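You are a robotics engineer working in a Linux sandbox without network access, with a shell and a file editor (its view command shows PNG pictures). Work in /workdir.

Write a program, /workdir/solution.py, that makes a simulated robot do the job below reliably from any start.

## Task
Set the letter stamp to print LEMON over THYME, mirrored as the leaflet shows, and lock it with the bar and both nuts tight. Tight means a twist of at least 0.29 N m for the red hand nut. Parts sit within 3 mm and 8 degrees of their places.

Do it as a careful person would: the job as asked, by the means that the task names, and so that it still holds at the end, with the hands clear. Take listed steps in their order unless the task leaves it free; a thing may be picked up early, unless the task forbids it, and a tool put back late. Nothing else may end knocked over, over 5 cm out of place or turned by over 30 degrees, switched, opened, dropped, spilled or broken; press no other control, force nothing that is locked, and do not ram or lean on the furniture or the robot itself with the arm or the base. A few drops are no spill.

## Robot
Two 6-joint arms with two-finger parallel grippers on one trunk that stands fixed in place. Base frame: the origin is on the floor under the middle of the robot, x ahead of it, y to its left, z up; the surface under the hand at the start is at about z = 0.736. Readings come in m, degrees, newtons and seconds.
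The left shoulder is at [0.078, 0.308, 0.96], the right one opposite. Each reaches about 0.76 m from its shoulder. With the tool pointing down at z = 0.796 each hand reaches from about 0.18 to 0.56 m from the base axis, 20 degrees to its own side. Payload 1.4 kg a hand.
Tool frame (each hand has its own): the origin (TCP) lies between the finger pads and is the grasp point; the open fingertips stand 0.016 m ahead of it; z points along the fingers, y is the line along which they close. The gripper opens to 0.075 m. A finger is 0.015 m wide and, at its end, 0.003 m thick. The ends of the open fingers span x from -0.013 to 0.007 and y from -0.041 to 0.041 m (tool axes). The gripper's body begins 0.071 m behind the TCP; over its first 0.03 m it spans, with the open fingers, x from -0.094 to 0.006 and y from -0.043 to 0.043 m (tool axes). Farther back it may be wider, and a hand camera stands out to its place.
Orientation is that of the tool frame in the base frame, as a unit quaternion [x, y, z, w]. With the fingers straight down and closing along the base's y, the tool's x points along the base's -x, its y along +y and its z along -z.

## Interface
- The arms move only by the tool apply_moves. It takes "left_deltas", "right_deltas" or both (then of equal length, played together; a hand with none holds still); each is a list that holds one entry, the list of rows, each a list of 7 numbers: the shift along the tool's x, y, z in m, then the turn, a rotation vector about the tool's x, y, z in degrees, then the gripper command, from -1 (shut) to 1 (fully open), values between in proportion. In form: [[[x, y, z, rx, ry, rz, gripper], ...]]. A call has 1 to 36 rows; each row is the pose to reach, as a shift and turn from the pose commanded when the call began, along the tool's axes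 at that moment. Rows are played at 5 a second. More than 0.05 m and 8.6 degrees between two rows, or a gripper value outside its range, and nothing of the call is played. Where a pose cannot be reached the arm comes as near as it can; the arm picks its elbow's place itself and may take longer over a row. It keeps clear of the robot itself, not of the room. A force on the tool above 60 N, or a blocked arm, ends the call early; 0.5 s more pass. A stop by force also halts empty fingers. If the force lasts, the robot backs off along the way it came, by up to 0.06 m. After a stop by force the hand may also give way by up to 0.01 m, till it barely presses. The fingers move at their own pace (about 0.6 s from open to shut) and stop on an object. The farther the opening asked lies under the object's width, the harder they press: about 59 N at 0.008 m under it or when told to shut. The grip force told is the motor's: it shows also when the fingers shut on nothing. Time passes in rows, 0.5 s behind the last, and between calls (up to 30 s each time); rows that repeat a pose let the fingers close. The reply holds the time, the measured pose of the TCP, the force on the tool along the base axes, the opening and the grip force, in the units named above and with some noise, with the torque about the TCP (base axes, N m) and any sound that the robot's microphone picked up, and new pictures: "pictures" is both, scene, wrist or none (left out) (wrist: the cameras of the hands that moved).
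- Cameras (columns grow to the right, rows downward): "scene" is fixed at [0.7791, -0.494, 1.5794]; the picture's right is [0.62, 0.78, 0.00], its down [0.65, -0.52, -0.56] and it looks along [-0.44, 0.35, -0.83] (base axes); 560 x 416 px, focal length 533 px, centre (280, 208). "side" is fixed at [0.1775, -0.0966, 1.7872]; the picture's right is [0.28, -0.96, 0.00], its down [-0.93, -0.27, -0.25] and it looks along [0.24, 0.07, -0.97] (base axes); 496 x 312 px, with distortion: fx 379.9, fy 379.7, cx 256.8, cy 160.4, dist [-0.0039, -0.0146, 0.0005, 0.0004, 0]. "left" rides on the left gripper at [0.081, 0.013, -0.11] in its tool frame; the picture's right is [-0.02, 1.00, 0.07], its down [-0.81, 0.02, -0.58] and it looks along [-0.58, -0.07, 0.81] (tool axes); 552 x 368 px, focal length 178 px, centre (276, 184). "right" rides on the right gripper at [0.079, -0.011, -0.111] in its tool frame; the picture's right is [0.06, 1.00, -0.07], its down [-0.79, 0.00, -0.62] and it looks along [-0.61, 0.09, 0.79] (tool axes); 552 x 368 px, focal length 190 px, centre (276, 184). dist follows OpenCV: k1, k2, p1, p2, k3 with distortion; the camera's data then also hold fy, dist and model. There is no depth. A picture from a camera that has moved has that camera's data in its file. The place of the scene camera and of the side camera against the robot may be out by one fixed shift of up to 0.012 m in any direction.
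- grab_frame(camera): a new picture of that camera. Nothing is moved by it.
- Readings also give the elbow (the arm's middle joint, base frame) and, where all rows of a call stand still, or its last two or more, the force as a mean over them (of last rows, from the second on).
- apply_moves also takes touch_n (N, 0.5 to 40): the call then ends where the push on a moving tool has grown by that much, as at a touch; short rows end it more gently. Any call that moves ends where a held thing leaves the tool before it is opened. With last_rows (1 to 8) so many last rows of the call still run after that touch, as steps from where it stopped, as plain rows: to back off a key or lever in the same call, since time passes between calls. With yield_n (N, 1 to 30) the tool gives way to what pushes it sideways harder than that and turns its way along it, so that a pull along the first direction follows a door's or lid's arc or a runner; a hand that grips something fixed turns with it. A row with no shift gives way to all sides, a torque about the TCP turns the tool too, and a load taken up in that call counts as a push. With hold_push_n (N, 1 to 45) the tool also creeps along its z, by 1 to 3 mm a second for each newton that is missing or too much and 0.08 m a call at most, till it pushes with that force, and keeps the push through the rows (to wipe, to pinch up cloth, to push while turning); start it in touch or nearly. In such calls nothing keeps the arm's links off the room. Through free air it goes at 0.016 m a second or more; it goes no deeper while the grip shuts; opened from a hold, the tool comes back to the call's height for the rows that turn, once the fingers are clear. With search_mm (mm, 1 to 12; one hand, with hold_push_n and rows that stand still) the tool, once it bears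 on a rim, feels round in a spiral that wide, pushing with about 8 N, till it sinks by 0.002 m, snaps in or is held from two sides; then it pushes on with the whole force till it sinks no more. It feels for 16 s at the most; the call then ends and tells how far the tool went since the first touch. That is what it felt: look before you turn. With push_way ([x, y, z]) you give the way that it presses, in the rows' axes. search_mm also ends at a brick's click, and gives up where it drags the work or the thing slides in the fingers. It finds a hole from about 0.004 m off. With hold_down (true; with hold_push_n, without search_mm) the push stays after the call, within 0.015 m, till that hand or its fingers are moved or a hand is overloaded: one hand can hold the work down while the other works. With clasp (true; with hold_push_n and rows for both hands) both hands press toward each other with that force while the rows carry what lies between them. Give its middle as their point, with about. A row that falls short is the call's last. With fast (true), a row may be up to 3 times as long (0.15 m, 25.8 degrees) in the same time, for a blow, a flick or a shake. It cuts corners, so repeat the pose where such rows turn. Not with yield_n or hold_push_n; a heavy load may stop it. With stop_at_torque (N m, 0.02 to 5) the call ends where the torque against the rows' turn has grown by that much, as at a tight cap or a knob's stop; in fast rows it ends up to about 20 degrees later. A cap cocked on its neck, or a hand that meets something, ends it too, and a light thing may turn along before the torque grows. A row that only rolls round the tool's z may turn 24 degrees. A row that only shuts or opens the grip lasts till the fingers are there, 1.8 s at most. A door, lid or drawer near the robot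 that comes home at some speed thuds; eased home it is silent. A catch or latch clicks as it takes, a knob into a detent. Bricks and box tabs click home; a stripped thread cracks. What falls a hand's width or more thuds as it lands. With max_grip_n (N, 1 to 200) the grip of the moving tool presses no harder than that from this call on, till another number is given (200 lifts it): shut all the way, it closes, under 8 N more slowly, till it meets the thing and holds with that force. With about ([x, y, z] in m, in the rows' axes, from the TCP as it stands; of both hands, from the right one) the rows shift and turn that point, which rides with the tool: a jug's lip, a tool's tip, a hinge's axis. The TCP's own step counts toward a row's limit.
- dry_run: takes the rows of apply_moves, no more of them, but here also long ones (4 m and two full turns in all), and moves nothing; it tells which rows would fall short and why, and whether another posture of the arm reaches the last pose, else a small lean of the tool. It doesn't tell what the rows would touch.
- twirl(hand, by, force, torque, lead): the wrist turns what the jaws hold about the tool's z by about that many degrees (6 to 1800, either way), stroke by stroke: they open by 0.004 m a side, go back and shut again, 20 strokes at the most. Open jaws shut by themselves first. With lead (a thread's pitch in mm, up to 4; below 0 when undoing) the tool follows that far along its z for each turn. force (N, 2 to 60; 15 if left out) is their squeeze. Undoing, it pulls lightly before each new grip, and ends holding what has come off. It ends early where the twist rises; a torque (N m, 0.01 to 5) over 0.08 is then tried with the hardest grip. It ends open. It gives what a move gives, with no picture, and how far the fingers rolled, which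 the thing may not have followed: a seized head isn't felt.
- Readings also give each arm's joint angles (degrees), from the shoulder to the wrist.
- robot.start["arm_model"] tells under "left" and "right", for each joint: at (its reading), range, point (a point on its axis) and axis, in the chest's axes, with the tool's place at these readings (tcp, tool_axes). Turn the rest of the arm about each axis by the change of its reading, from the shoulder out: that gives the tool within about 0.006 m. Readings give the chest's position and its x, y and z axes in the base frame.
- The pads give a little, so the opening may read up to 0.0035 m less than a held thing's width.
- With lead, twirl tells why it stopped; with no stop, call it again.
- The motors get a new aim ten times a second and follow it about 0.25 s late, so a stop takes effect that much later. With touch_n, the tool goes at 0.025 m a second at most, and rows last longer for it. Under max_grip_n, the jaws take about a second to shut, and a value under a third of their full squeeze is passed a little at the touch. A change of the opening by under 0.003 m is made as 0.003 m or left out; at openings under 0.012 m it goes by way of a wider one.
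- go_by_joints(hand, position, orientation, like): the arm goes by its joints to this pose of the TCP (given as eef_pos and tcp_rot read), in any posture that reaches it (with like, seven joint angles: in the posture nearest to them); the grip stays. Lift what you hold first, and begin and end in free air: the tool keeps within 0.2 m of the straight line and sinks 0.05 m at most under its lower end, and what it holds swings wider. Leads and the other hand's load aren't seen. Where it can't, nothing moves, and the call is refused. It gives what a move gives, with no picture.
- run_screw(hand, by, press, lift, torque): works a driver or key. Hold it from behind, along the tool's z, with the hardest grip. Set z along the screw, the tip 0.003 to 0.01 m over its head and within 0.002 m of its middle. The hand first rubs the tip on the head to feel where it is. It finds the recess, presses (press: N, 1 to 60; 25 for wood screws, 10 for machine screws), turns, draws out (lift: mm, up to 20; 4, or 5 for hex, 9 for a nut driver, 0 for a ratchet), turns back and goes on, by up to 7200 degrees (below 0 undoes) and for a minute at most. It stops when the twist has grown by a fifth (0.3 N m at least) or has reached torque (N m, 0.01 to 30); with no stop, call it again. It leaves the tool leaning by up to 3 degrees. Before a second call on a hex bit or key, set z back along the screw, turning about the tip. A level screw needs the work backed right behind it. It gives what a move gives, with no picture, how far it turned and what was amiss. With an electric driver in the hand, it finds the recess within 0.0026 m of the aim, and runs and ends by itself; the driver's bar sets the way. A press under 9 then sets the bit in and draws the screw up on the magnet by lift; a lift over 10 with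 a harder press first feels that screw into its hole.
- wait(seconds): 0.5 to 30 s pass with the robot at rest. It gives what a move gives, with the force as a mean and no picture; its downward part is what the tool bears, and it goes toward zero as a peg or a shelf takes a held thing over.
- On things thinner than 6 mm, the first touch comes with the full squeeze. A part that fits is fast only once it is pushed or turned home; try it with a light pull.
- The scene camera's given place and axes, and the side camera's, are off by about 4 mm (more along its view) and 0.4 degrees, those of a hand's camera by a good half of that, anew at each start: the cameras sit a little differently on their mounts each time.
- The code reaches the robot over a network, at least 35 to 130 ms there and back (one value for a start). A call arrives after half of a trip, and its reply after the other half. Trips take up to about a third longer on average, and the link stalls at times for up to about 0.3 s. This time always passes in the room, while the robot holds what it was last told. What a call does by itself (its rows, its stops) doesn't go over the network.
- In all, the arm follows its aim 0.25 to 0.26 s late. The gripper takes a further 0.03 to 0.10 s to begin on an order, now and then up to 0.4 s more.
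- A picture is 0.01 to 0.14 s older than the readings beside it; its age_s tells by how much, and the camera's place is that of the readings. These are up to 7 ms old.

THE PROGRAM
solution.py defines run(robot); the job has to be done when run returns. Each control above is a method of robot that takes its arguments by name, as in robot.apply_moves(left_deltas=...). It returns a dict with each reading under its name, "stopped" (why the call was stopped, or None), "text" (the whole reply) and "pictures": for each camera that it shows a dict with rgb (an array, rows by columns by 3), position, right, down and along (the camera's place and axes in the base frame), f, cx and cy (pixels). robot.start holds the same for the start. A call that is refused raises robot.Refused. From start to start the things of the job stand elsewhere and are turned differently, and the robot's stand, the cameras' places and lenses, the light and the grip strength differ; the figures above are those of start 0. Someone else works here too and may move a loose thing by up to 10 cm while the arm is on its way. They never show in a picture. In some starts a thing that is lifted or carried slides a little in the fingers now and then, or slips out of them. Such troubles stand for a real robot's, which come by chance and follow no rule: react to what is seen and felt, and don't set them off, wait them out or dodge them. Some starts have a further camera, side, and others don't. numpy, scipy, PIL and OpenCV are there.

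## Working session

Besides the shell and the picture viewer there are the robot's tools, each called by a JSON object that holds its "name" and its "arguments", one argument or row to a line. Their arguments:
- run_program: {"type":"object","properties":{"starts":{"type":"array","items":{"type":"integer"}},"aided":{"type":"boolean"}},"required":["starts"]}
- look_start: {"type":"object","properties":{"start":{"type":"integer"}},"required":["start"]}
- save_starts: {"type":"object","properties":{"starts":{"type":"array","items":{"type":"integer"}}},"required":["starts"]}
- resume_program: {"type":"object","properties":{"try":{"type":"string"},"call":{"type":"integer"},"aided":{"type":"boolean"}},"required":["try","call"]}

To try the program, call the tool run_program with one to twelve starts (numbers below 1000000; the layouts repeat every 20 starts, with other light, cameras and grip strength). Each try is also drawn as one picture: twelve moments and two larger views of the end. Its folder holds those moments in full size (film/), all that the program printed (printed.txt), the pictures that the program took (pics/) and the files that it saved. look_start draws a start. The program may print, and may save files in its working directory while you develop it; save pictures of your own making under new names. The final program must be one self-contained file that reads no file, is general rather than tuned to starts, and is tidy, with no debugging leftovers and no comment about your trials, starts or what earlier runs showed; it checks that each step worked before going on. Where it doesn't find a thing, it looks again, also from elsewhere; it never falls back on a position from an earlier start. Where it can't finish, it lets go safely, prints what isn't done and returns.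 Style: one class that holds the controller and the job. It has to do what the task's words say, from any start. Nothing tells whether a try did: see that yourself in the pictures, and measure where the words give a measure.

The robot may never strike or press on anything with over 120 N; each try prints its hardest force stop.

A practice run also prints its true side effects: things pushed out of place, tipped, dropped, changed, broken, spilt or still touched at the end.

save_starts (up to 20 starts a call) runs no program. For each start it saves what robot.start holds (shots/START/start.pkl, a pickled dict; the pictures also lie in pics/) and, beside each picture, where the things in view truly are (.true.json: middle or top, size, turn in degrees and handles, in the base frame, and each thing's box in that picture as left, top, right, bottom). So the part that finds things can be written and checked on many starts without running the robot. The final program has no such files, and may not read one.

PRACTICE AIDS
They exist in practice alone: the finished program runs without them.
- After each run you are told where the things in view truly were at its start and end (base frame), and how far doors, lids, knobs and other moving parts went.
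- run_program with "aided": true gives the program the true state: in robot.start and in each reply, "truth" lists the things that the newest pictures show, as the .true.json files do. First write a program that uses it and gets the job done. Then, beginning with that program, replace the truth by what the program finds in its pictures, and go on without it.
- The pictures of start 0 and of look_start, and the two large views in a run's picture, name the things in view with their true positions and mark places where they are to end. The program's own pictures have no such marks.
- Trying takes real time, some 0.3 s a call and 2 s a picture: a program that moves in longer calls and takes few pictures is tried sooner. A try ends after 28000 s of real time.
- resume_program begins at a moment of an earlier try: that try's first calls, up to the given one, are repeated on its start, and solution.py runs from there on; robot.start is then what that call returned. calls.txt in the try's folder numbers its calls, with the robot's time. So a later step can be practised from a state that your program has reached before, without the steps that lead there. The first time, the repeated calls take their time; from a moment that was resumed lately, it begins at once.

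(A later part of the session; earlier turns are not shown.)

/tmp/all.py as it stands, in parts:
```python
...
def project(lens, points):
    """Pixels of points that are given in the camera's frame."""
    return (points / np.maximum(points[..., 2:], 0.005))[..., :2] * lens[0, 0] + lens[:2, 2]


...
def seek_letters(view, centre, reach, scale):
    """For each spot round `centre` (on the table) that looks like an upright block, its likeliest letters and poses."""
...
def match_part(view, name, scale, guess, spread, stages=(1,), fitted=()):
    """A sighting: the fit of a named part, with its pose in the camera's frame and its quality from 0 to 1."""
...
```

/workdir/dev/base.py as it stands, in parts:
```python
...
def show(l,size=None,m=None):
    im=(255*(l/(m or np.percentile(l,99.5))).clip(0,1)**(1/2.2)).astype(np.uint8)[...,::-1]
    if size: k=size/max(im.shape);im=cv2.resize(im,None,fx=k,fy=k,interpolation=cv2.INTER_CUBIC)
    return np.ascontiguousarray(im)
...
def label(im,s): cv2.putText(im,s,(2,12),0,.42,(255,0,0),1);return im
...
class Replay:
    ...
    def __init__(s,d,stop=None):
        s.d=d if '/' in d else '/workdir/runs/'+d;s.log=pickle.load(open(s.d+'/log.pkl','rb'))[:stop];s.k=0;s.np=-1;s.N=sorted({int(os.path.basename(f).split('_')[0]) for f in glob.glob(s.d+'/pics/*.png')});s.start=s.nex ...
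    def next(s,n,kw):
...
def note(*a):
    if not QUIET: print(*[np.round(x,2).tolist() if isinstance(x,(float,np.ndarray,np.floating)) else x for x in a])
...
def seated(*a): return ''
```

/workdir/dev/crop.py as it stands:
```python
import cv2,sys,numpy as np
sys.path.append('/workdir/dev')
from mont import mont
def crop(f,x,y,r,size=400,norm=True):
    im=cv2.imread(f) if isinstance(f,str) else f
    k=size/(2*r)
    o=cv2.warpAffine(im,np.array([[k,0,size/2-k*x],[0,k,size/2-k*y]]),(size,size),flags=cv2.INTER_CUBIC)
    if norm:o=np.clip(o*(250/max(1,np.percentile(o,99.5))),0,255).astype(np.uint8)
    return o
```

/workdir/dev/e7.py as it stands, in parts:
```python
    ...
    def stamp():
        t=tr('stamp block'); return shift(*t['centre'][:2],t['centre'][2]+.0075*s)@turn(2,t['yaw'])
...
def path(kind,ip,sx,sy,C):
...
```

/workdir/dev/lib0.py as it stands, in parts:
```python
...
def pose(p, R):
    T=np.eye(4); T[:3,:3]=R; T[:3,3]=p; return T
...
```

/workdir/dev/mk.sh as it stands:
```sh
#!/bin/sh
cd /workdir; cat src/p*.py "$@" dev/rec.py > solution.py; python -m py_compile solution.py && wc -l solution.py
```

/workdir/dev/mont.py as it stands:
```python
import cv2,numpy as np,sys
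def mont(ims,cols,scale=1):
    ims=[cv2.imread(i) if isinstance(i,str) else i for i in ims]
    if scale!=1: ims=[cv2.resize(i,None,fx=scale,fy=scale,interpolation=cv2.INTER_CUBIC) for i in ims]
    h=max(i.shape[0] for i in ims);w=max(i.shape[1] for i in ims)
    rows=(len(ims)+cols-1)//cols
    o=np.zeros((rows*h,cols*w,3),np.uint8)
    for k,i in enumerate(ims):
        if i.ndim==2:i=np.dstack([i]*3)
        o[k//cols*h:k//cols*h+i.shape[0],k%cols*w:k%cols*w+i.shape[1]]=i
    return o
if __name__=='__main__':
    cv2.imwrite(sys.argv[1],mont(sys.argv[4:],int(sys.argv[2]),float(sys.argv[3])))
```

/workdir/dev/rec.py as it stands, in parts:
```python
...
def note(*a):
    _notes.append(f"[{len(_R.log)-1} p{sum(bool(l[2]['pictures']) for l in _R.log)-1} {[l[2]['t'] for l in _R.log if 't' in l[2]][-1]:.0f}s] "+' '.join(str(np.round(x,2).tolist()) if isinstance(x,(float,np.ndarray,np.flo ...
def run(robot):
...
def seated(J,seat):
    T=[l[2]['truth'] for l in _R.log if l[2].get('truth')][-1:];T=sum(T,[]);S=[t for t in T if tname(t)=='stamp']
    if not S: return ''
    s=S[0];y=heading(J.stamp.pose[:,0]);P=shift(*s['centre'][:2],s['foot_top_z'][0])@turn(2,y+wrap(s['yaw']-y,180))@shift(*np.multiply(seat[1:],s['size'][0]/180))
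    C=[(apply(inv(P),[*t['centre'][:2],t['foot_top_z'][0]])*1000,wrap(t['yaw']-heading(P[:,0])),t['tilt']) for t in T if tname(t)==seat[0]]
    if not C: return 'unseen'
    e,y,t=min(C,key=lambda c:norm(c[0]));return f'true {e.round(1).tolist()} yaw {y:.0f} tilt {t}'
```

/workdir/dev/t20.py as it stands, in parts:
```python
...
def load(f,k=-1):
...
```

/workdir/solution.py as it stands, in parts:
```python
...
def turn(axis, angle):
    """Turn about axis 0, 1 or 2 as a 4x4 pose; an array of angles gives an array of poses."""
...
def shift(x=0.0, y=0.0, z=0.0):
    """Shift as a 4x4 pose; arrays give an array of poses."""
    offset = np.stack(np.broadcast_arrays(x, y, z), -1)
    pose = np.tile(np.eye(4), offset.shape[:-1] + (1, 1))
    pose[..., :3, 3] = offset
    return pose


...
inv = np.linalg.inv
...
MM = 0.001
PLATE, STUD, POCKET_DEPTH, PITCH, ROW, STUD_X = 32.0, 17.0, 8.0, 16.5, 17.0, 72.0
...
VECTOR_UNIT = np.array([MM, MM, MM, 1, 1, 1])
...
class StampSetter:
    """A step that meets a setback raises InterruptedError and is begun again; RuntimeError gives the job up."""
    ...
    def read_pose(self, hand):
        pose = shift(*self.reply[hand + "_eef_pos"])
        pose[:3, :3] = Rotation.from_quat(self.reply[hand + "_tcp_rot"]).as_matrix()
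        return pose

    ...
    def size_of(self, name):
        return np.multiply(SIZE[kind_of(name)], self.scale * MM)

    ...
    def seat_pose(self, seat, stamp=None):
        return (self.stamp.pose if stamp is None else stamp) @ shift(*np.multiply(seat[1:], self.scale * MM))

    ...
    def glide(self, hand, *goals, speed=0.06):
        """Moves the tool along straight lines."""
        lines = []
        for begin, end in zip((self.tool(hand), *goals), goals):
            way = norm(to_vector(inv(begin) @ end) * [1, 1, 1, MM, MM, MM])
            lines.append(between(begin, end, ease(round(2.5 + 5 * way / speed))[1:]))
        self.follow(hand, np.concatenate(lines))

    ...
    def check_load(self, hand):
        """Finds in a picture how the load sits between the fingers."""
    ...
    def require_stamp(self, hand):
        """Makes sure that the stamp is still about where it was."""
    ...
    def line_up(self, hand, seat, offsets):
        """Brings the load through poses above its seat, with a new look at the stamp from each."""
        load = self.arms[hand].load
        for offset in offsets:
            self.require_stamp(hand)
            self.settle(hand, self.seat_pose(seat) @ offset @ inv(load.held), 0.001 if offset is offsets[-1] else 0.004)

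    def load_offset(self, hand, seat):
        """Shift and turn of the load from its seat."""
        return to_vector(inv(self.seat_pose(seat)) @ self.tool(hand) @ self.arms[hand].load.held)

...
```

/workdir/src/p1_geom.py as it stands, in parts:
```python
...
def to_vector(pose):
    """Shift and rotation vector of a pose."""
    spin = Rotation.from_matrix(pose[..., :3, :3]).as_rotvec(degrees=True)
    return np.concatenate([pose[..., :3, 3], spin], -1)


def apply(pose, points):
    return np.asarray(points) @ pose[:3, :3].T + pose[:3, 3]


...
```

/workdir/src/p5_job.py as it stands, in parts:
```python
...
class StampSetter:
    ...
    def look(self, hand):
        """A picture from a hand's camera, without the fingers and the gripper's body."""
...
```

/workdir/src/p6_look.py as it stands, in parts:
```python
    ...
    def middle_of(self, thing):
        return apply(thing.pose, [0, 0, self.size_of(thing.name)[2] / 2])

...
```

```bash
cd /workdir; wc runs/016_*/notes.txt; head -90 runs/016_*/notes.txt | cut -c1-330
```

```text
  176  1714 11109 runs/016_start0/notes.txt
[2 p2 0s] keep
[8 p6 4s] spot 2.74
[65 p34 72s] calib 18 732.33 92.59
[65 p34 72s] calib 105 739.06 92.32
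[65 p34 72s] calib 99 738.84 92.34
[65 p34 72s] front edge -0.02 0.2 31.440000534057617 3.75
[65 p34 72s] things stamp:2.87(-7,6,-5;2) Y:1.72(-13,10,3;2) E:1.63(-10,5,3;0) A:1.61(-12,7,0;1) bar:1.43(-9,2,5;1) M:1.39(-8,7,5;1) E:1.05(-6,3,2;1) T:0.95(-10,6,1;-0) M:0.88(-5,7,7;0) O:0.72(-8,7,2;2) L:0.71(-10,4,3;-1) nut:0.69(-6,3,0;1) H:0.65(-12,6,1;-0) N:0.34(-13,9,-3;3) T:0.06(FALSE) L:0.01(FALSE) ?:0.00(!R -14,10,-2;88)
[65 p34 72s] errors [0.72, -0.14, 0.41, 2.74, -0.47, 0.88, 0.75, -0.98, -0.34, 0.08, 0.12, 0.5, 0.53, 0.1, -0.1, -0.08] [0.64, -0.14, -0.43, 2.13, -0.4, -0.3, 0.54, -0.82, -1.1, -0.01, -2.29, 0.98, -0.98, -0.16, -0.01, 0.04]
[65 p34 72s] keep
[65 p34 72s] berth 7.65 work [3.94] [0.37, -0.13] -20.0 from [0.44, -0.16] 14.54 right 41 ['T']
[65 p34 72s] plan T right cost 4.31 take 0.0 grip 28 slack 0 tilt 2.61 [0.28, -0.46]
[67 p35 105s]   locate T 0.02 [('L', np.float64(0.58))]
[67 p35 105s]   at (FALSE)
[67 p35 105s] SETBACK a part was not as expected
[67 p35 105s] keep
[67 p35 105s] berth 7.32 work [3.6] [0.37, -0.13] -20.0 from [0.44, -0.16] 14.54 right 41 ['L']
[67 p35 105s] plan L right cost 28.97 take 24.19 grip 13 slack 20 tilt 39.11 [0.42, -0.34]
[69 p36 116s]   locate L 0.02 []
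[69 p36 116s]   locate L 0.13 [('L', np.float64(0.57)), ('?', np.float64(0.69))]
[69 p36 116s]   at (FALSE)
[69 p36 116s] SETBACK a part was not as expected
[69 p36 116s] keep
[69 p36 116s] berth 7.65 work [3.94] [0.37, -0.13] -20.0 from [0.44, -0.16] 14.54 right 41 ['?']
[69 p36 116s] plan ? right cost 366.09 take 356.36 grip 37 slack 0 tilt 8.73 [0.46, -0.31]
[71 p37 127s]   locate ? 0.02 []
[71 p37 127s]   locate ? 0.13 []
[73 p38 130s]   locate ? 0.02 []
[73 p38 130s]   locate ? 0.13 []
[73 p38 130s] SETBACK a part was not in its place
[73 p38 130s] keep
[73 p38 130s] berth 4.85 work [3.94] [0.37, -0.13] -20.0 from [0.44, -0.16] 14.54 right 41 []
[75 p39 140s]   stamp [np.float64(0.8)] 0.99 [-0.36, -1.41, -0.74, -0.18, -1.52, -0.55]
[76 p39 142s]   settle [0.47, 0.01, 0.12] dq [0.08, 0.16, 3.74, -6.0, 1.01, 0.1] res [-0.03, -0.24, 0.33, -0.49, 0.0, -0.01]
[77 p40 142s]   stamp [np.float64(0.81)] 0.97 [-1.87, 0.44, -1.09, 0.01, 0.32, -0.03]
[78 p40 144s]   settle [0.11, -0.74, 0.34] dq [0.06, 3.16, 2.09, -5.4, -0.09, 0.12] res [-0.13, -0.31, 0.39, -0.39, -0.03, -0.08]
[79 p40 145s]   grip 4.4 4.62 58.9
[81 p40 152s]   touch -1.12 [3.0, 2.9, 12.9]
[87 p41 158s]   stamp [np.float64(0.8)] 0.98 [0.68, 2.16, 0.76, 0.08, 0.17, 0.27]
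[87 p41 158s] keep
[87 p41 158s] plan L right cost 2.83 take 2.55 grip 10 slack 10 tilt 7.96 direct
[89 p42 161s]   locate L 0.02 [('L', np.float64(0.69))]
[89 p42 161s]   at (-11,7,-1;1)
[90 p42 162s]   settle [0.74, -0.55, -0.05] dq [-0.38, 2.2, 5.62, -10.6, -2.14, -0.7] res [-0.14, -0.23, 0.4, -0.52, -0.02, -0.09]
[91 p43 162s]   locate L 0.02 [('L', np.float64(0.6))]
[91 p43 162s]   at (-11,3,1;6)
[92 p43 164s]   settle [0.83, 0.56, 0.87] dq [-0.52, 3.86, 0.01, -1.89, -1.17, -6.09] res [0.04, -0.15, 0.02, -0.13, 0.13, -0.11]
[93 p43 165s]   grip 14.0 14.59 58.8
[95 p44 167s]   load [np.float64(0.94)] [-4.59, 0.08, 0.1, -0.04, -6.3, -0.04]
[97 p45 170s]   load [np.float64(0.88)] [-1.43, 0.16, 1.83, 0.02, 2.51, -0.44]
[98 p46 170s]   stamp [np.float64(0.85)] 0.94 [0.38, -0.26, 0.68, 0.27, 0.1, 0.26]
[99 p46 172s]   settle [0.01, -1.7, -0.69] dq [8.18, -3.2, 8.26, -7.61, 16.64, 6.93] res [0.02, -0.3, 0.7, -0.66, 0.53, -0.02]
[100 p47 172s]   stamp [np.float64(0.81)] 0.95 [0.1, -0.49, 0.51, -0.26, -0.14, -0.05]
[101 p47 174s]   settle [0.36, -0.68, -0.69] dq [-0.21, 1.67, 1.46, -3.37, 0.78, -0.23] res [0.02, -0.15, 0.45, -0.57, 0.32, 0.14]
[102 p48 174s]   stamp [np.float64(0.79)] 0.93 [0.8, -1.54, -0.36, -0.02, 0.04, -0.12]
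[103 p48 176s]   settle [0.45, -0.39, -0.36] dq [-0.43, 0.82, 1.0, -2.18, 0.28, -0.21] res [-0.1, -0.1, 0.26, -0.37, -0.02, 0.14]
[104 p48 177s]   insert [1.43, -1.67, 6.19, -8.16, -11.85, 0.88] [-5.7, -3.4, 3.8]
[105 p48 179s]   insert [-3.71, 2.38, 5.86, -8.6, -12.2, 0.84] [-1.4, -1.9, 1.8]
[106 p48 182s]   insert [-3.52, 1.29, 1.44, 0.24, 0.95, 0.15] [-0.8, 0.2, 15.4]
[112 p49 188s]   stamp [np.float64(0.81)] 0.99 [-1.67, 2.44, 0.22, 0.16, 0.35, 0.21]
[112 p49 188s] FITTED ('L', 33.0, 17.0, 24.0) true [9.2, -2.3, 7.7] yaw -64 tilt 90
[112 p49 188s] keep
[112 p49 188s] plan E right cost 0.31 take 0.03 grip 10 slack 0 tilt 10.69 direct
[114 p50 191s]   locate E 0.02 [('E', np.float64(0.62))]
[114 p50 191s]   at (-9,4,1;5)
[115 p50 193s]   settle [-0.5, -0.02, 0.06] dq [-0.03, 0.42, 7.29, -9.2, 0.39, -4.92] res [0.03, -0.46, 0.88, -0.76, -0.04, -0.29]
[116 p51 193s]   locate E 0.02 [('E', np.float64(0.78))]
[116 p51 193s]   at (-8,3,-1;1)
[117 p51 195s]   settle [0.59, 0.28, 0.48] dq [-1.06, 5.03, -3.38, 1.24, -2.07, 3.21] res [0.01, -0.03, -0.06, -0.02, 0.1, 0.17]
[118 p51 196s]   grip 14.0 14.59 59.1
[120 p52 198s]   load [np.float64(0.83)] [-0.95, 0.21, -1.05, 0.16, -1.9, 0.2]
[122 p53 200s]   load [np.float64(0.9)] [-0.78, 0.14, 1.24, 0.31, 1.38, -1.21]
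[123 p54 200s]   stamp [np.float64(0.74)] 0.91 [0.18, -0.49, 0.4, 0.28, -0.24, -0.03]
[124 p54 202s]   settle [1.17, -1.46, -1.34] dq [8.01, -2.31, 6.45, -6.61, 15.28, 6.0] res [0.05, 0.12, 0.25, -0.47, 0.74, 0.03]
[125 p55 202s]   stamp [np.float64(0.77)] 0.93 [0.52, 0.12, 0.13, -0.05, -0.04, 0.05]
[126 p55 204s]   settle [-0.21, -0.15, -0.09] dq [-0.32, 2.18, 1.09, -3.56, 0.75, -0.42] res [0.09, 0.09, -0.1, 0.2, 0.23, 0.19]
[127 p56 204s]   stamp [np.float64(0.78)] 0.92 [0.12, -1.88, -0.79, -0.23, 0.09, -0.04]
[128 p56 205s]   settle [0.64, -0.33, 0.08] dq [-0.26, 1.23, 0.39, -1.34, 0.25, -0.15] res [-0.04, 0.09, -0.14, 0.05, 0.1, -0.2]
[129 p56 207s]   insert [1.37, -2.34, 5.95, -8.0, -11.81, 0.68] [-0.3, 0.2, 2.2]
[130 p56 208s]   insert [-1.87, 0.84, 5.84, -8.89, -12.95, 0.69] [-3.9, -5.0, 3.6]
[131 p56 211s]   insert [-2.82, 0.49, 1.1, -0.06, 0.59, 0.34] [-1.6, -1.4, 15.1]
[137 p57 218s]   stamp [np.float64(0.65)] 0.99 [-1.02, 2.63, -0.12, 0.11, -0.27, 0.23]
[137 p57 218s] FITTED ('E', 16.5, 17.0, 24.0) true [-4.3, -2.2, 7.7] yaw -1 tilt 0
[137 p57 218s] keep
[137 p57 218s] plan M right cost 4.31 take 0.0 grip 47 slack 0 tilt 0.69 [0.42, -0.32]
[139 p58 221s]   locate M 0.02 [('M', np.float64(0.78))]
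[139 p58 221s]   at (-10,6,5;1)
[140 p58 223s]   settle [0.07, 0.26, -0.47] dq [0.35, -0.01, 6.58, -6.77, 0.68, 0.48] res [0.08, -0.1, 0.26, -0.28, 0.2, 0.22]
[141 p59 223s]   locate M 0.02 [('M', np.float64(0.8))]
[141 p59 223s]   at (-12,7,7;2)
[142 p59 224s]   settle [-0.15, 0.32, -1.29] dq [0.4, 0.98, 3.6, -5.03, 0.2, -0.51] res [-0.03, 0.09, 0.15, -0.28, -0.22, -0.12]
```

```bash
cd /workdir && cat > dev/pv.py <<'EOF'
# pv.py run mode n...   pictures by their number p..; mode f=full, c=crop round the fingers
import sys,glob,os;sys.path.append('/workdir/dev')
from crop import *
d='/workdir/runs/'+sys.argv[1];F=sorted(glob.glob(d+'/pics/*.png'),key=lambda f:int(os.path.basename(f).split('_')[0]));N=sorted({int(os.path.basename(f).split('_')[0]) for f in F});ims=[]
for n in sys.argv[3:]:
    f=[f for f in F if int(os.path.basename(f).split('_')[0])==N[int(n)]][0]
    im=cv2.imread(f) if sys.argv[2]=='f' else crop(f,276,165,{'c':55,'m':100}[sys.argv[2]],330)
    cv2.putText(im,n,(2,14),0,.5,(255,0,0),1);ims.append(im)
cv2.imwrite('/workdir/dev/a.png',mont(ims,min(len(ims),2 if sys.argv[2]=='f' else 4)))
EOF
python dev/pv.py 016_start0 c 35 42 43 44 46 48 49 56 57 50 51 52
```

```text
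(no output)
```

View /workdir/dev/a.png

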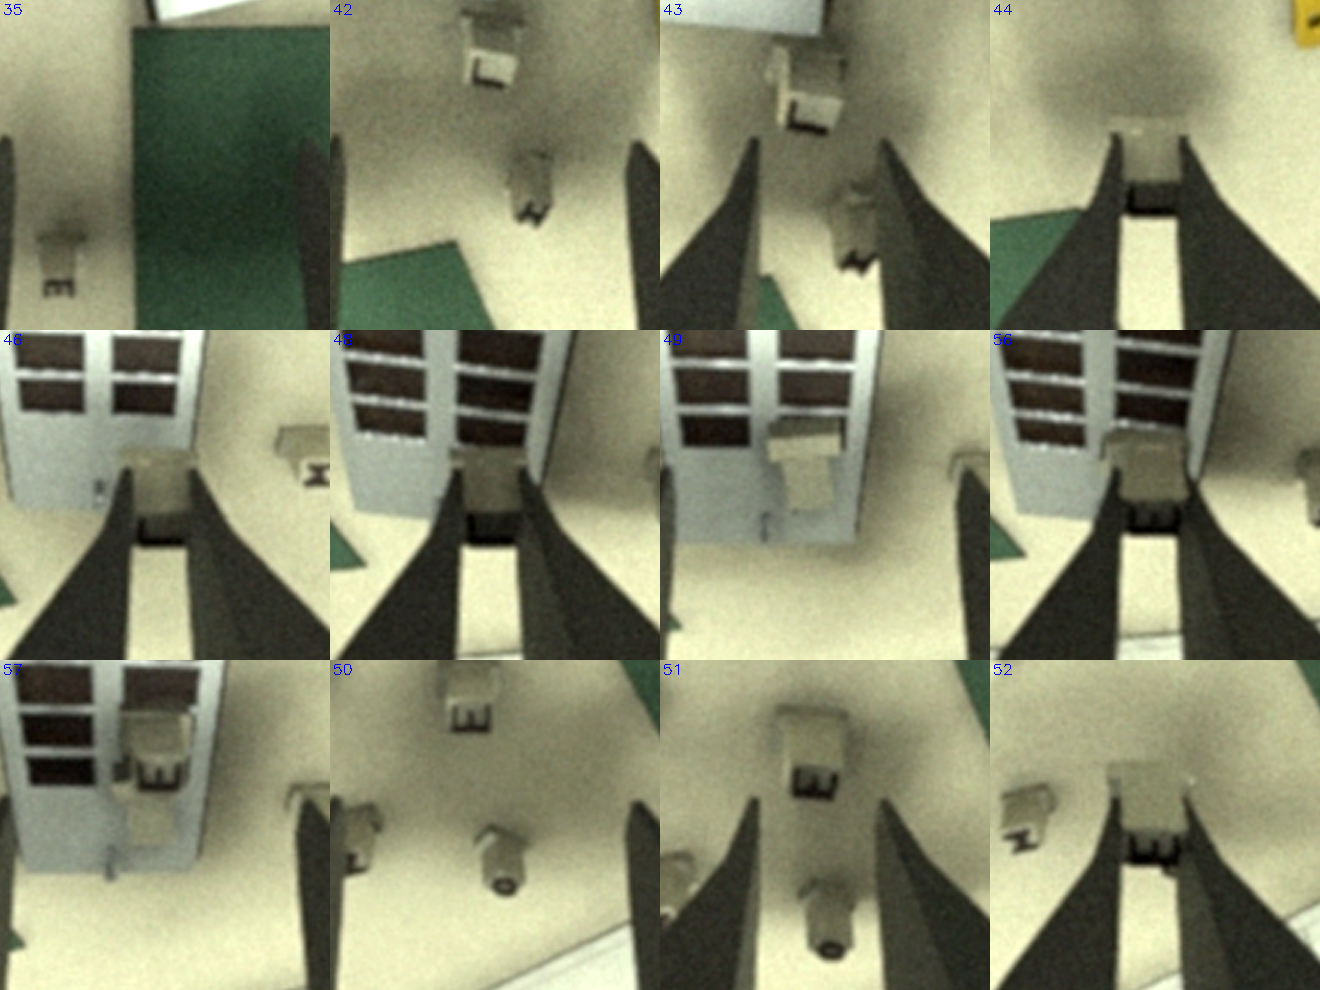

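```bash
cd /workdir && cat > dev/rs.py <<'EOF'
# rs.py run call [extra files]: builds solution.py with the state kept at that call
import sys,pickle,zlib,base64,os
F=open(f'/workdir/runs/{sys.argv[1]}/states.pkl','rb');S=[]
try:
    while 1:S.append(pickle.load(F))
except EOFError:pass
print([c for c,s in S]);s=[s for c,s in S if c==int(sys.argv[2])][-1]
open('/tmp/state.py','w').write('\n_STATE='+repr(base64.b64encode(zlib.compress(pickle.dumps(s))))+'\n')
os.system('sh /workdir/dev/mk.sh /tmp/state.py '+' '.join(sys.argv[3:]))
EOF
cat > dev/sn.py <<'EOF'
exec(open('/workdir/dev/base.py').read())
F=open(f'/workdir/runs/{sys.argv[1]}/snaps.pkl','rb');S=[];ims=[]
try:
    while 1:S.append(pickle.load(F))
except EOFError:pass
for c,t,a,b in [s for s in S if int(sys.argv[2])<=s[0]<=int(sys.argv[3]) and ''.join(sys.argv[4:]) in s[1]][:16]:
    a=a.astype(np.float32);m=np.percentile(a,99.5);ims+=[label(show(a,160,m),str(c)),label(show(b.astype(np.float32),160,m),t)]
cv2.imwrite('/workdir/dev/a.png',mont(ims,8))
EOF
cat > dev/x_ins.py <<'EOF'


def _spy(J,hand,seat,tag):
    J.robot.grab_frame(camera=hand);a=J.arms[hand]
    note('   SPY',tag,'est',J.load_offset(hand,seat)/VECTOR_UNIT,'lag',((a.aim-J.read_pose(hand))[:3,3]@J.stamp.pose[:3,:3])*1000,J.reply[hand+'_ft_force'],seated(J,seat))
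def _ins(self, hand, seat, side):
    length, width, _ = self.size_of("?")
    corner = np.array([-length / 2, side * width / 2, 0])
    def tilted(across, along, height, share=1.0):
        place = corner + np.multiply([across, -side * along, POCKET_DEPTH * self.scale + height], MM)
        return shift(*place) @ turn(0, -side * 8 * share) @ turn(1, -12 * share) @ shift(*-corner)
    self.line_up(hand, seat, [tilted(0, 0, 20,0)]);_spy(self,hand,seat,'upright20')
    self.check_load(hand)
    self.line_up(hand, seat, [tilted(0, 0, 4,0)]);_spy(self,hand,seat,'upright4')
    self.check_load(hand)
    self.line_up(hand, seat, [tilted(1.7, 2.5, 4)]);_spy(self,hand,seat,'tilt4')
    self.require_stamp(hand);_spy(self,hand,seat,'tilt4 relook')
    pocket, grip = self.seat_pose(seat), inv(self.arms[hand].load.held)
    for step in [(1.7, 2.5, -4), (1.7, 2.5, -7),(-5, -5, -7), (-5, -5, -7, 0.0), (-5,-5,-12,0),(0, 0, -12, 0.0),(0,0,-20,0),(0,0,-10,0)]:
        self.glide(hand, pocket @ tilted(*step) @ grip, speed=0.02);_spy(self,hand,seat,step)
    raise RuntimeError('stop')
StampSetter.insert_block=_ins
EOF
sed -i 's/str(np.round(x,2).tolist()) if isinstance(x,(float,np.ndarray,np.floating)) else str(x) for x in a))/_fmt(x) for x in a))/' dev/rec.py
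cat >> dev/rec.py <<'EOF'
def _fmt(x,n=2):
    if isinstance(x,(float,np.floating)): return f'{round(float(x),n):g}'
    if isinstance(x,(list,tuple,np.ndarray)) and np.ndim(np.array(x,object)): return '['+' '.join(_fmt(y,1 if isinstance(y,(float,np.floating)) and abs(y)>1 else 2) for y in x)+']'
    return str(x)
EOF
python - <<'EOF'
p='/workdir/dev/rec.py';s=open(p).read()
s=s.replace("[*t['centre'][:2],t['foot_top_z'][0]])*1000","t['centre'])*1000-[0,0,J.size_of(seat[0])[2]*500]")
open(p,'w').write(s)
EOF
grep -n "^ *\(86\|87\|88\)" runs/016_start0/calls.txt | cut -c1-150; python dev/rs.py 016_start0 87 dev/x_ins.py; python dev/sn.py 016_start0 0 999
```

```text
86:86 158.3 s apply_moves
87:87 158.4 s grab_frame
88:88 160.6 s apply_moves
1519 solution.py
[2, 65, 67, 69, 73, 87, 112, 137, 157, 159, 161, 166, 168]
```

View /workdir/dev/a.png

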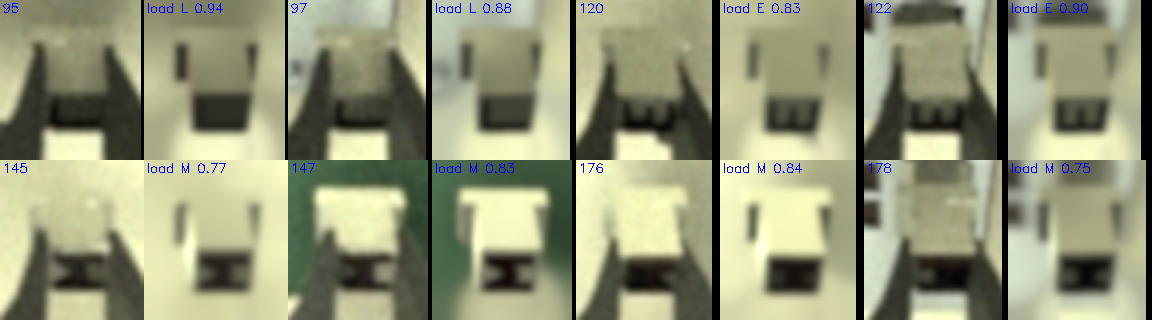

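{"name": "resume_program", "arguments": {
  "try": "016_start0",
  "call": 87,
  "aided": true
}}

```text
start 0: the program ran to its end; ended at 201 s after 44 calls; force stops 0; side effects: ls type0 is still touched; picture: runs/017_start0/film.png
truly, at the start (base frame, m): letter stamp block middle [0.448, -0.168, 0.759], turned 13.0 degrees; letter l block middle [0.328, -0.05, 0.752], turned 63.0 degrees; letter e block middle [0.446, 0.005, 0.752], turned -38.0 degrees; letter m block middle [0.471, -0.073, 0.752], turned 161.0 degrees; letter o block middle [0.52, -0.031, 0.752], turned 110.0 degrees; letter n block middle [0.423, 0.264, 0.756], turned 131.0 degrees; letter t block middle [0.41, -0.036, 0.752], turned -160.0 degrees; letter h block middle [0.328, 0.016, 0.752], turned -36.0 degrees; letter y block middle [0.556, 0.106, 0.752], turned -44.0 degrees; letter m block middle [0.509, -0.432, 0.752], turned -114.0 degrees; letter e block middle [0.339, -0.328, 0.752], turned 88.0 degrees; brass lock bar middle [0.266, -0.101, 0.74], turned -86.0 degrees; red hand nut middle [0.418, 0.339, 0.742], turned 141.0 degrees; red hand nut middle [0.277, -0.267, 0.742], turned 25.0 degrees; short type mat middle [0.446, -0.315, 0.738], turned -90.0 degrees; letter r block middle [0.48, 0.185, 0.756], turned -88.0 degrees
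truly, at the end (base frame, m): letter stamp block middle [0.383, -0.13, 0.759], turned -20.0 degrees; letter l block middle [0.414, -0.128, 0.781], turned -20.0 degrees; letter e block middle [0.446, 0.005, 0.752], turned -38.0 degrees; letter m block middle [0.471, -0.073, 0.752], turned 161.0 degrees; letter o block middle [0.52, -0.031, 0.752], turned 110.0 degrees; letter n block middle [0.423, 0.264, 0.756], turned 131.0 degrees; letter t block middle [0.41, -0.036, 0.752], turned -160.0 degrees; letter h block middle [0.328, 0.016, 0.752], turned -36.0 degrees; letter y block middle [0.556, 0.106, 0.752], turned -44.0 degrees; letter m block middle [0.509, -0.432, 0.752], turned -114.0 degrees; letter e block middle [0.339, -0.328, 0.752], turned 88.0 degrees; brass lock bar middle [0.266, -0.101, 0.74], turned -86.0 degrees; red hand nut middle [0.418, 0.339, 0.742], turned 141.0 degrees; red hand nut middle [0.277, -0.267, 0.742], turned 25.0 degrees; short type mat middle [0.446, -0.315, 0.738], turned -90.0 degrees; letter a block middle [0.41, 0.135, 0.756], turned -95.0 degrees
.py", line 1423, in persist
    if step(*arguments):
       ~~~~^^^^^^^^^^^^
  File "solution.py", line 1397, in fit_part
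    if self.lay_bar(hand, seat) if seat[0] == "bar" else self.insert_block(hand, seat, side):
                                                         ~~~~~~~~~~~~~~~~~^^^^^^^^^^^^^^^^^^
  File "solution.py", line 1464, in _ins
    raise RuntimeError('stop')
RuntimeError: stop
```

```bash
cd /workdir; grep -v -E "settle|^  " runs/017_*/notes.txt | cut -c1-230
```

```text
[2 p2 158s] keep
[2 p2 158s] berth -0.09 work [3.9] [0.37 -0.13] -19.94 from [0.37 -0.13] -19.94 None 0 []
[2 p2 158s] keep
[2 p2 158s] plan L right cost 2.83 take 2.55 grip 10 slack 10 tilt 7.96 direct
[4 p3 168s]   locate L 0.02 [[L 0.54]]
[4 p3 168s]   at (-11,8,-2;3)
[6 p4 170s]   locate L 0.02 [[L 0.73]]
[6 p4 170s]   at (-10,2,4;5)
[8 p4 172s]   grip 14 14.59 58.5
[10 p5 174s]   load [0.81] [-2.8 0.08 1.2 -0.06 -4.2 -0.19]
[12 p6 177s]   load [0.79] [-0.82 0.18 1.3 0.06 0.52 -0.17]
[13 p7 177s]   stamp [0.84] 0.94 [0.64 -0.98 0.65 -0.02 0.12 0.35]
[15 p8 179s]    SPY upright20 est [-0.15 0.34 27.5 -0.13 0.18 -0.13] lag [1.8 -0.07 -2.3] [-1.6 -0.3 1.6] true [-1.6, 0.7, 29.5] yaw -1 tilt 4
[16 p9 179s]   load [0.77] [1.4 0.02 -1.8 -0.12 0.05 -0.17]
[17 p10 179s]   stamp [0.84] 0.92 [-1.4 0.11 -0.31 0.05 0.23 -0.2]
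[20 p11 182s]    SPY upright4 est [-0.21 -0.29 11.1 -0.1 0.13 -0.09] lag [-0.68 -3.3 -1.8] [-3.7 -1.2 1.8] true [-1.6, 0.7, 10.5] yaw -1 tilt 4
[21 p12 182s]   load [0.75] [-1.7 0.47 2.8 -0.36 2.5 0.51]
[22 p13 182s]   stamp [0.73] 0.89 [1 -0.66 -0.18 -0.24 0.05 0.08]
[26 p14 187s]    SPY tilt4 est [-0.02 -3 13.2 -8.3 -11.6 1] lag [0.66 -2.7 -0.64] [-2.8 -2.7 1.7] true [-5.0, -1.6, 13.5] yaw 1 tilt 13
[27 p15 187s]   stamp [0.67] 0.92 [-0.71 0.79 0.59 0.24 -0.32 0.22]
[28 p16 187s]    SPY tilt4 relook est [0.93 -3.8 12.4 -8.5 -11.2 0.84] lag [0.65 -2.7 -0.64] [-2.8 -2.7 1.7] true [-5.0, -1.6, 14.5] yaw 1 tilt 13
[30 p17 189s]    SPY [1.7 2.5 -4] est [1.8 -4.6 8 -8.6 -12.1 0.81] lag [1.5 2.5 -3.3] [2.7 2.2 8.2] true [-5.0, -1.6, 9.5] yaw 2 tilt 14
[32 p18 190s]    SPY [1.7 2.5 -7] est [0.92 -4.3 6.9 -8.8 -12 1.2] lag [0.42 2.9 -5.6] [-3.6 -2.6 11.8] true [-5.0, -1.6, 9.5] yaw 2 tilt 14
[34 p19 192s]    SPY [-5 -5 -7] est [-1.2 -0.44 7.7 -9.5 -12.9 1.4] lag [-4 7.3 -6.3] [-4.4 -5.7 10.5] true [-5.1, -1.2, 10.5] yaw 1 tilt 15
[36 p20 194s]    SPY [-5 -5 -7 0] est [-2.2 -0.38 4.1 -1.2 -0.67 0.21] lag [-5.1 3.2 -5.5] [-3.6 -3.8 14.5] true [-2.8, -4.6, 7.5] yaw -1 tilt 2
[38 p21 196s]    SPY [-5 -5 -12 0] est [-3.3 0.5 3 -1.1 -0.42 0.34] lag [-1.8 6.3 -9.3] [1.8 -3.5 20.6] true [-2.8, -4.6, 7.5] yaw -1 tilt 2
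[40 p22 198s]    SPY [0 0 -12 0] est [-1 -1.4 3.1 -0.28 0.43 0.27] lag [0.64 2.4 -9.4] [-1.5 -1 20.3] true [-1.8, -4.2, 7.5] yaw 0 tilt 2
[42 p23 200s]    SPY [0 0 -20 0] est [-2.2 -2.7 -0.52 -0.77 0.57 0.24] lag [3.5 2.5 -13.9] [-1.9 -1 27.9] true [-1.8, -4.2, 7.5] yaw 0 tilt 2
[44 p24 201s]    SPY [0 0 -10 0] est [-1.2 -0.14 3.7 -0.14 0.23 0.29] lag [1.4 2.6 -6.6] [2.8 0.4 15.1] true [-2.2, -3.3, 7.5] yaw 0 tilt 2
Traceback (most recent call last):
RuntimeError: stop

[44 p24 201s] cpu 9.41
```

```bash
cd /workdir
cat >> dev/base.py <<'EOF'
def states(d):
    F=open(f'/workdir/runs/{d}/states.pkl','rb');S=[]
    try:
        while 1:S.append(pickle.load(F))
    except EOFError: return S
def at(d,call):
    """controller with the last state kept before that call, whose next robot call is number `call`"""
    J=StampSetter.__new__(StampSetter);vars(J).update([s for c,s in states(d) if c<call][-1]);R=J.robot=Replay(d)
    R.k=call;R.np=sum(bool(l[2]['pictures']) for l in R.log[:call])-1;J.reply=[l[2] for l in R.log[:call] if l[0]!='grab_frame'][-1];return J
EOF
cat > dev/t22.py <<'EOF'
exec(open('/workdir/dev/base.py').read())
J=at('016_start0',67);v=J.look('right');t=[t for t in J.things if t.name=='T'][0];ims=[]
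u=project(v.lens,apply(inv(v.pose),J.middle_of(t)));ims.append(crop(show(v.light),*u,40,200))
for sp in((6,6,4,2,2,10),(3,3,1,.5,.5,3)):
    m=match_part(v,'T',J.scale,t.pose,sp);print(m.score,m.detail,m.tint,to_vector(inv(t.pose)@m.pose)/VECTOR_UNIT);ims+=[show(m.debug[0],200),show(m.debug[1],200)]
print([[(n,(p-t.pose)[:2,3]*1000) for n,p in s] for s in seek_letters(v,np.array([*t.pose[:2,3],J.table]),.02,J.scale)])
cv2.imwrite('dev/a.png',mont(ims,5))
EOF
python dev/t22.py
```

```text
0.0 0.0 [0. 0.] [-0.  0.  0.  0.  0.  0.]Traceback (most recent call last):
  File "/workdir/dev/t22.py", line 5, in <module>
    m=match_part(v,'T',J.scale,t.pose,sp);print(m.score,m.detail,m.tint,to_vector(inv(t.pose)@m.pose)/VECTOR_UNIT);ims+=[show(m.debug[0],200),show(m.debug[1],200)]
                                                                                                                              ^^^^^^^
AttributeError: 'types.SimpleNamespace' object has no attribute 'debug'
```

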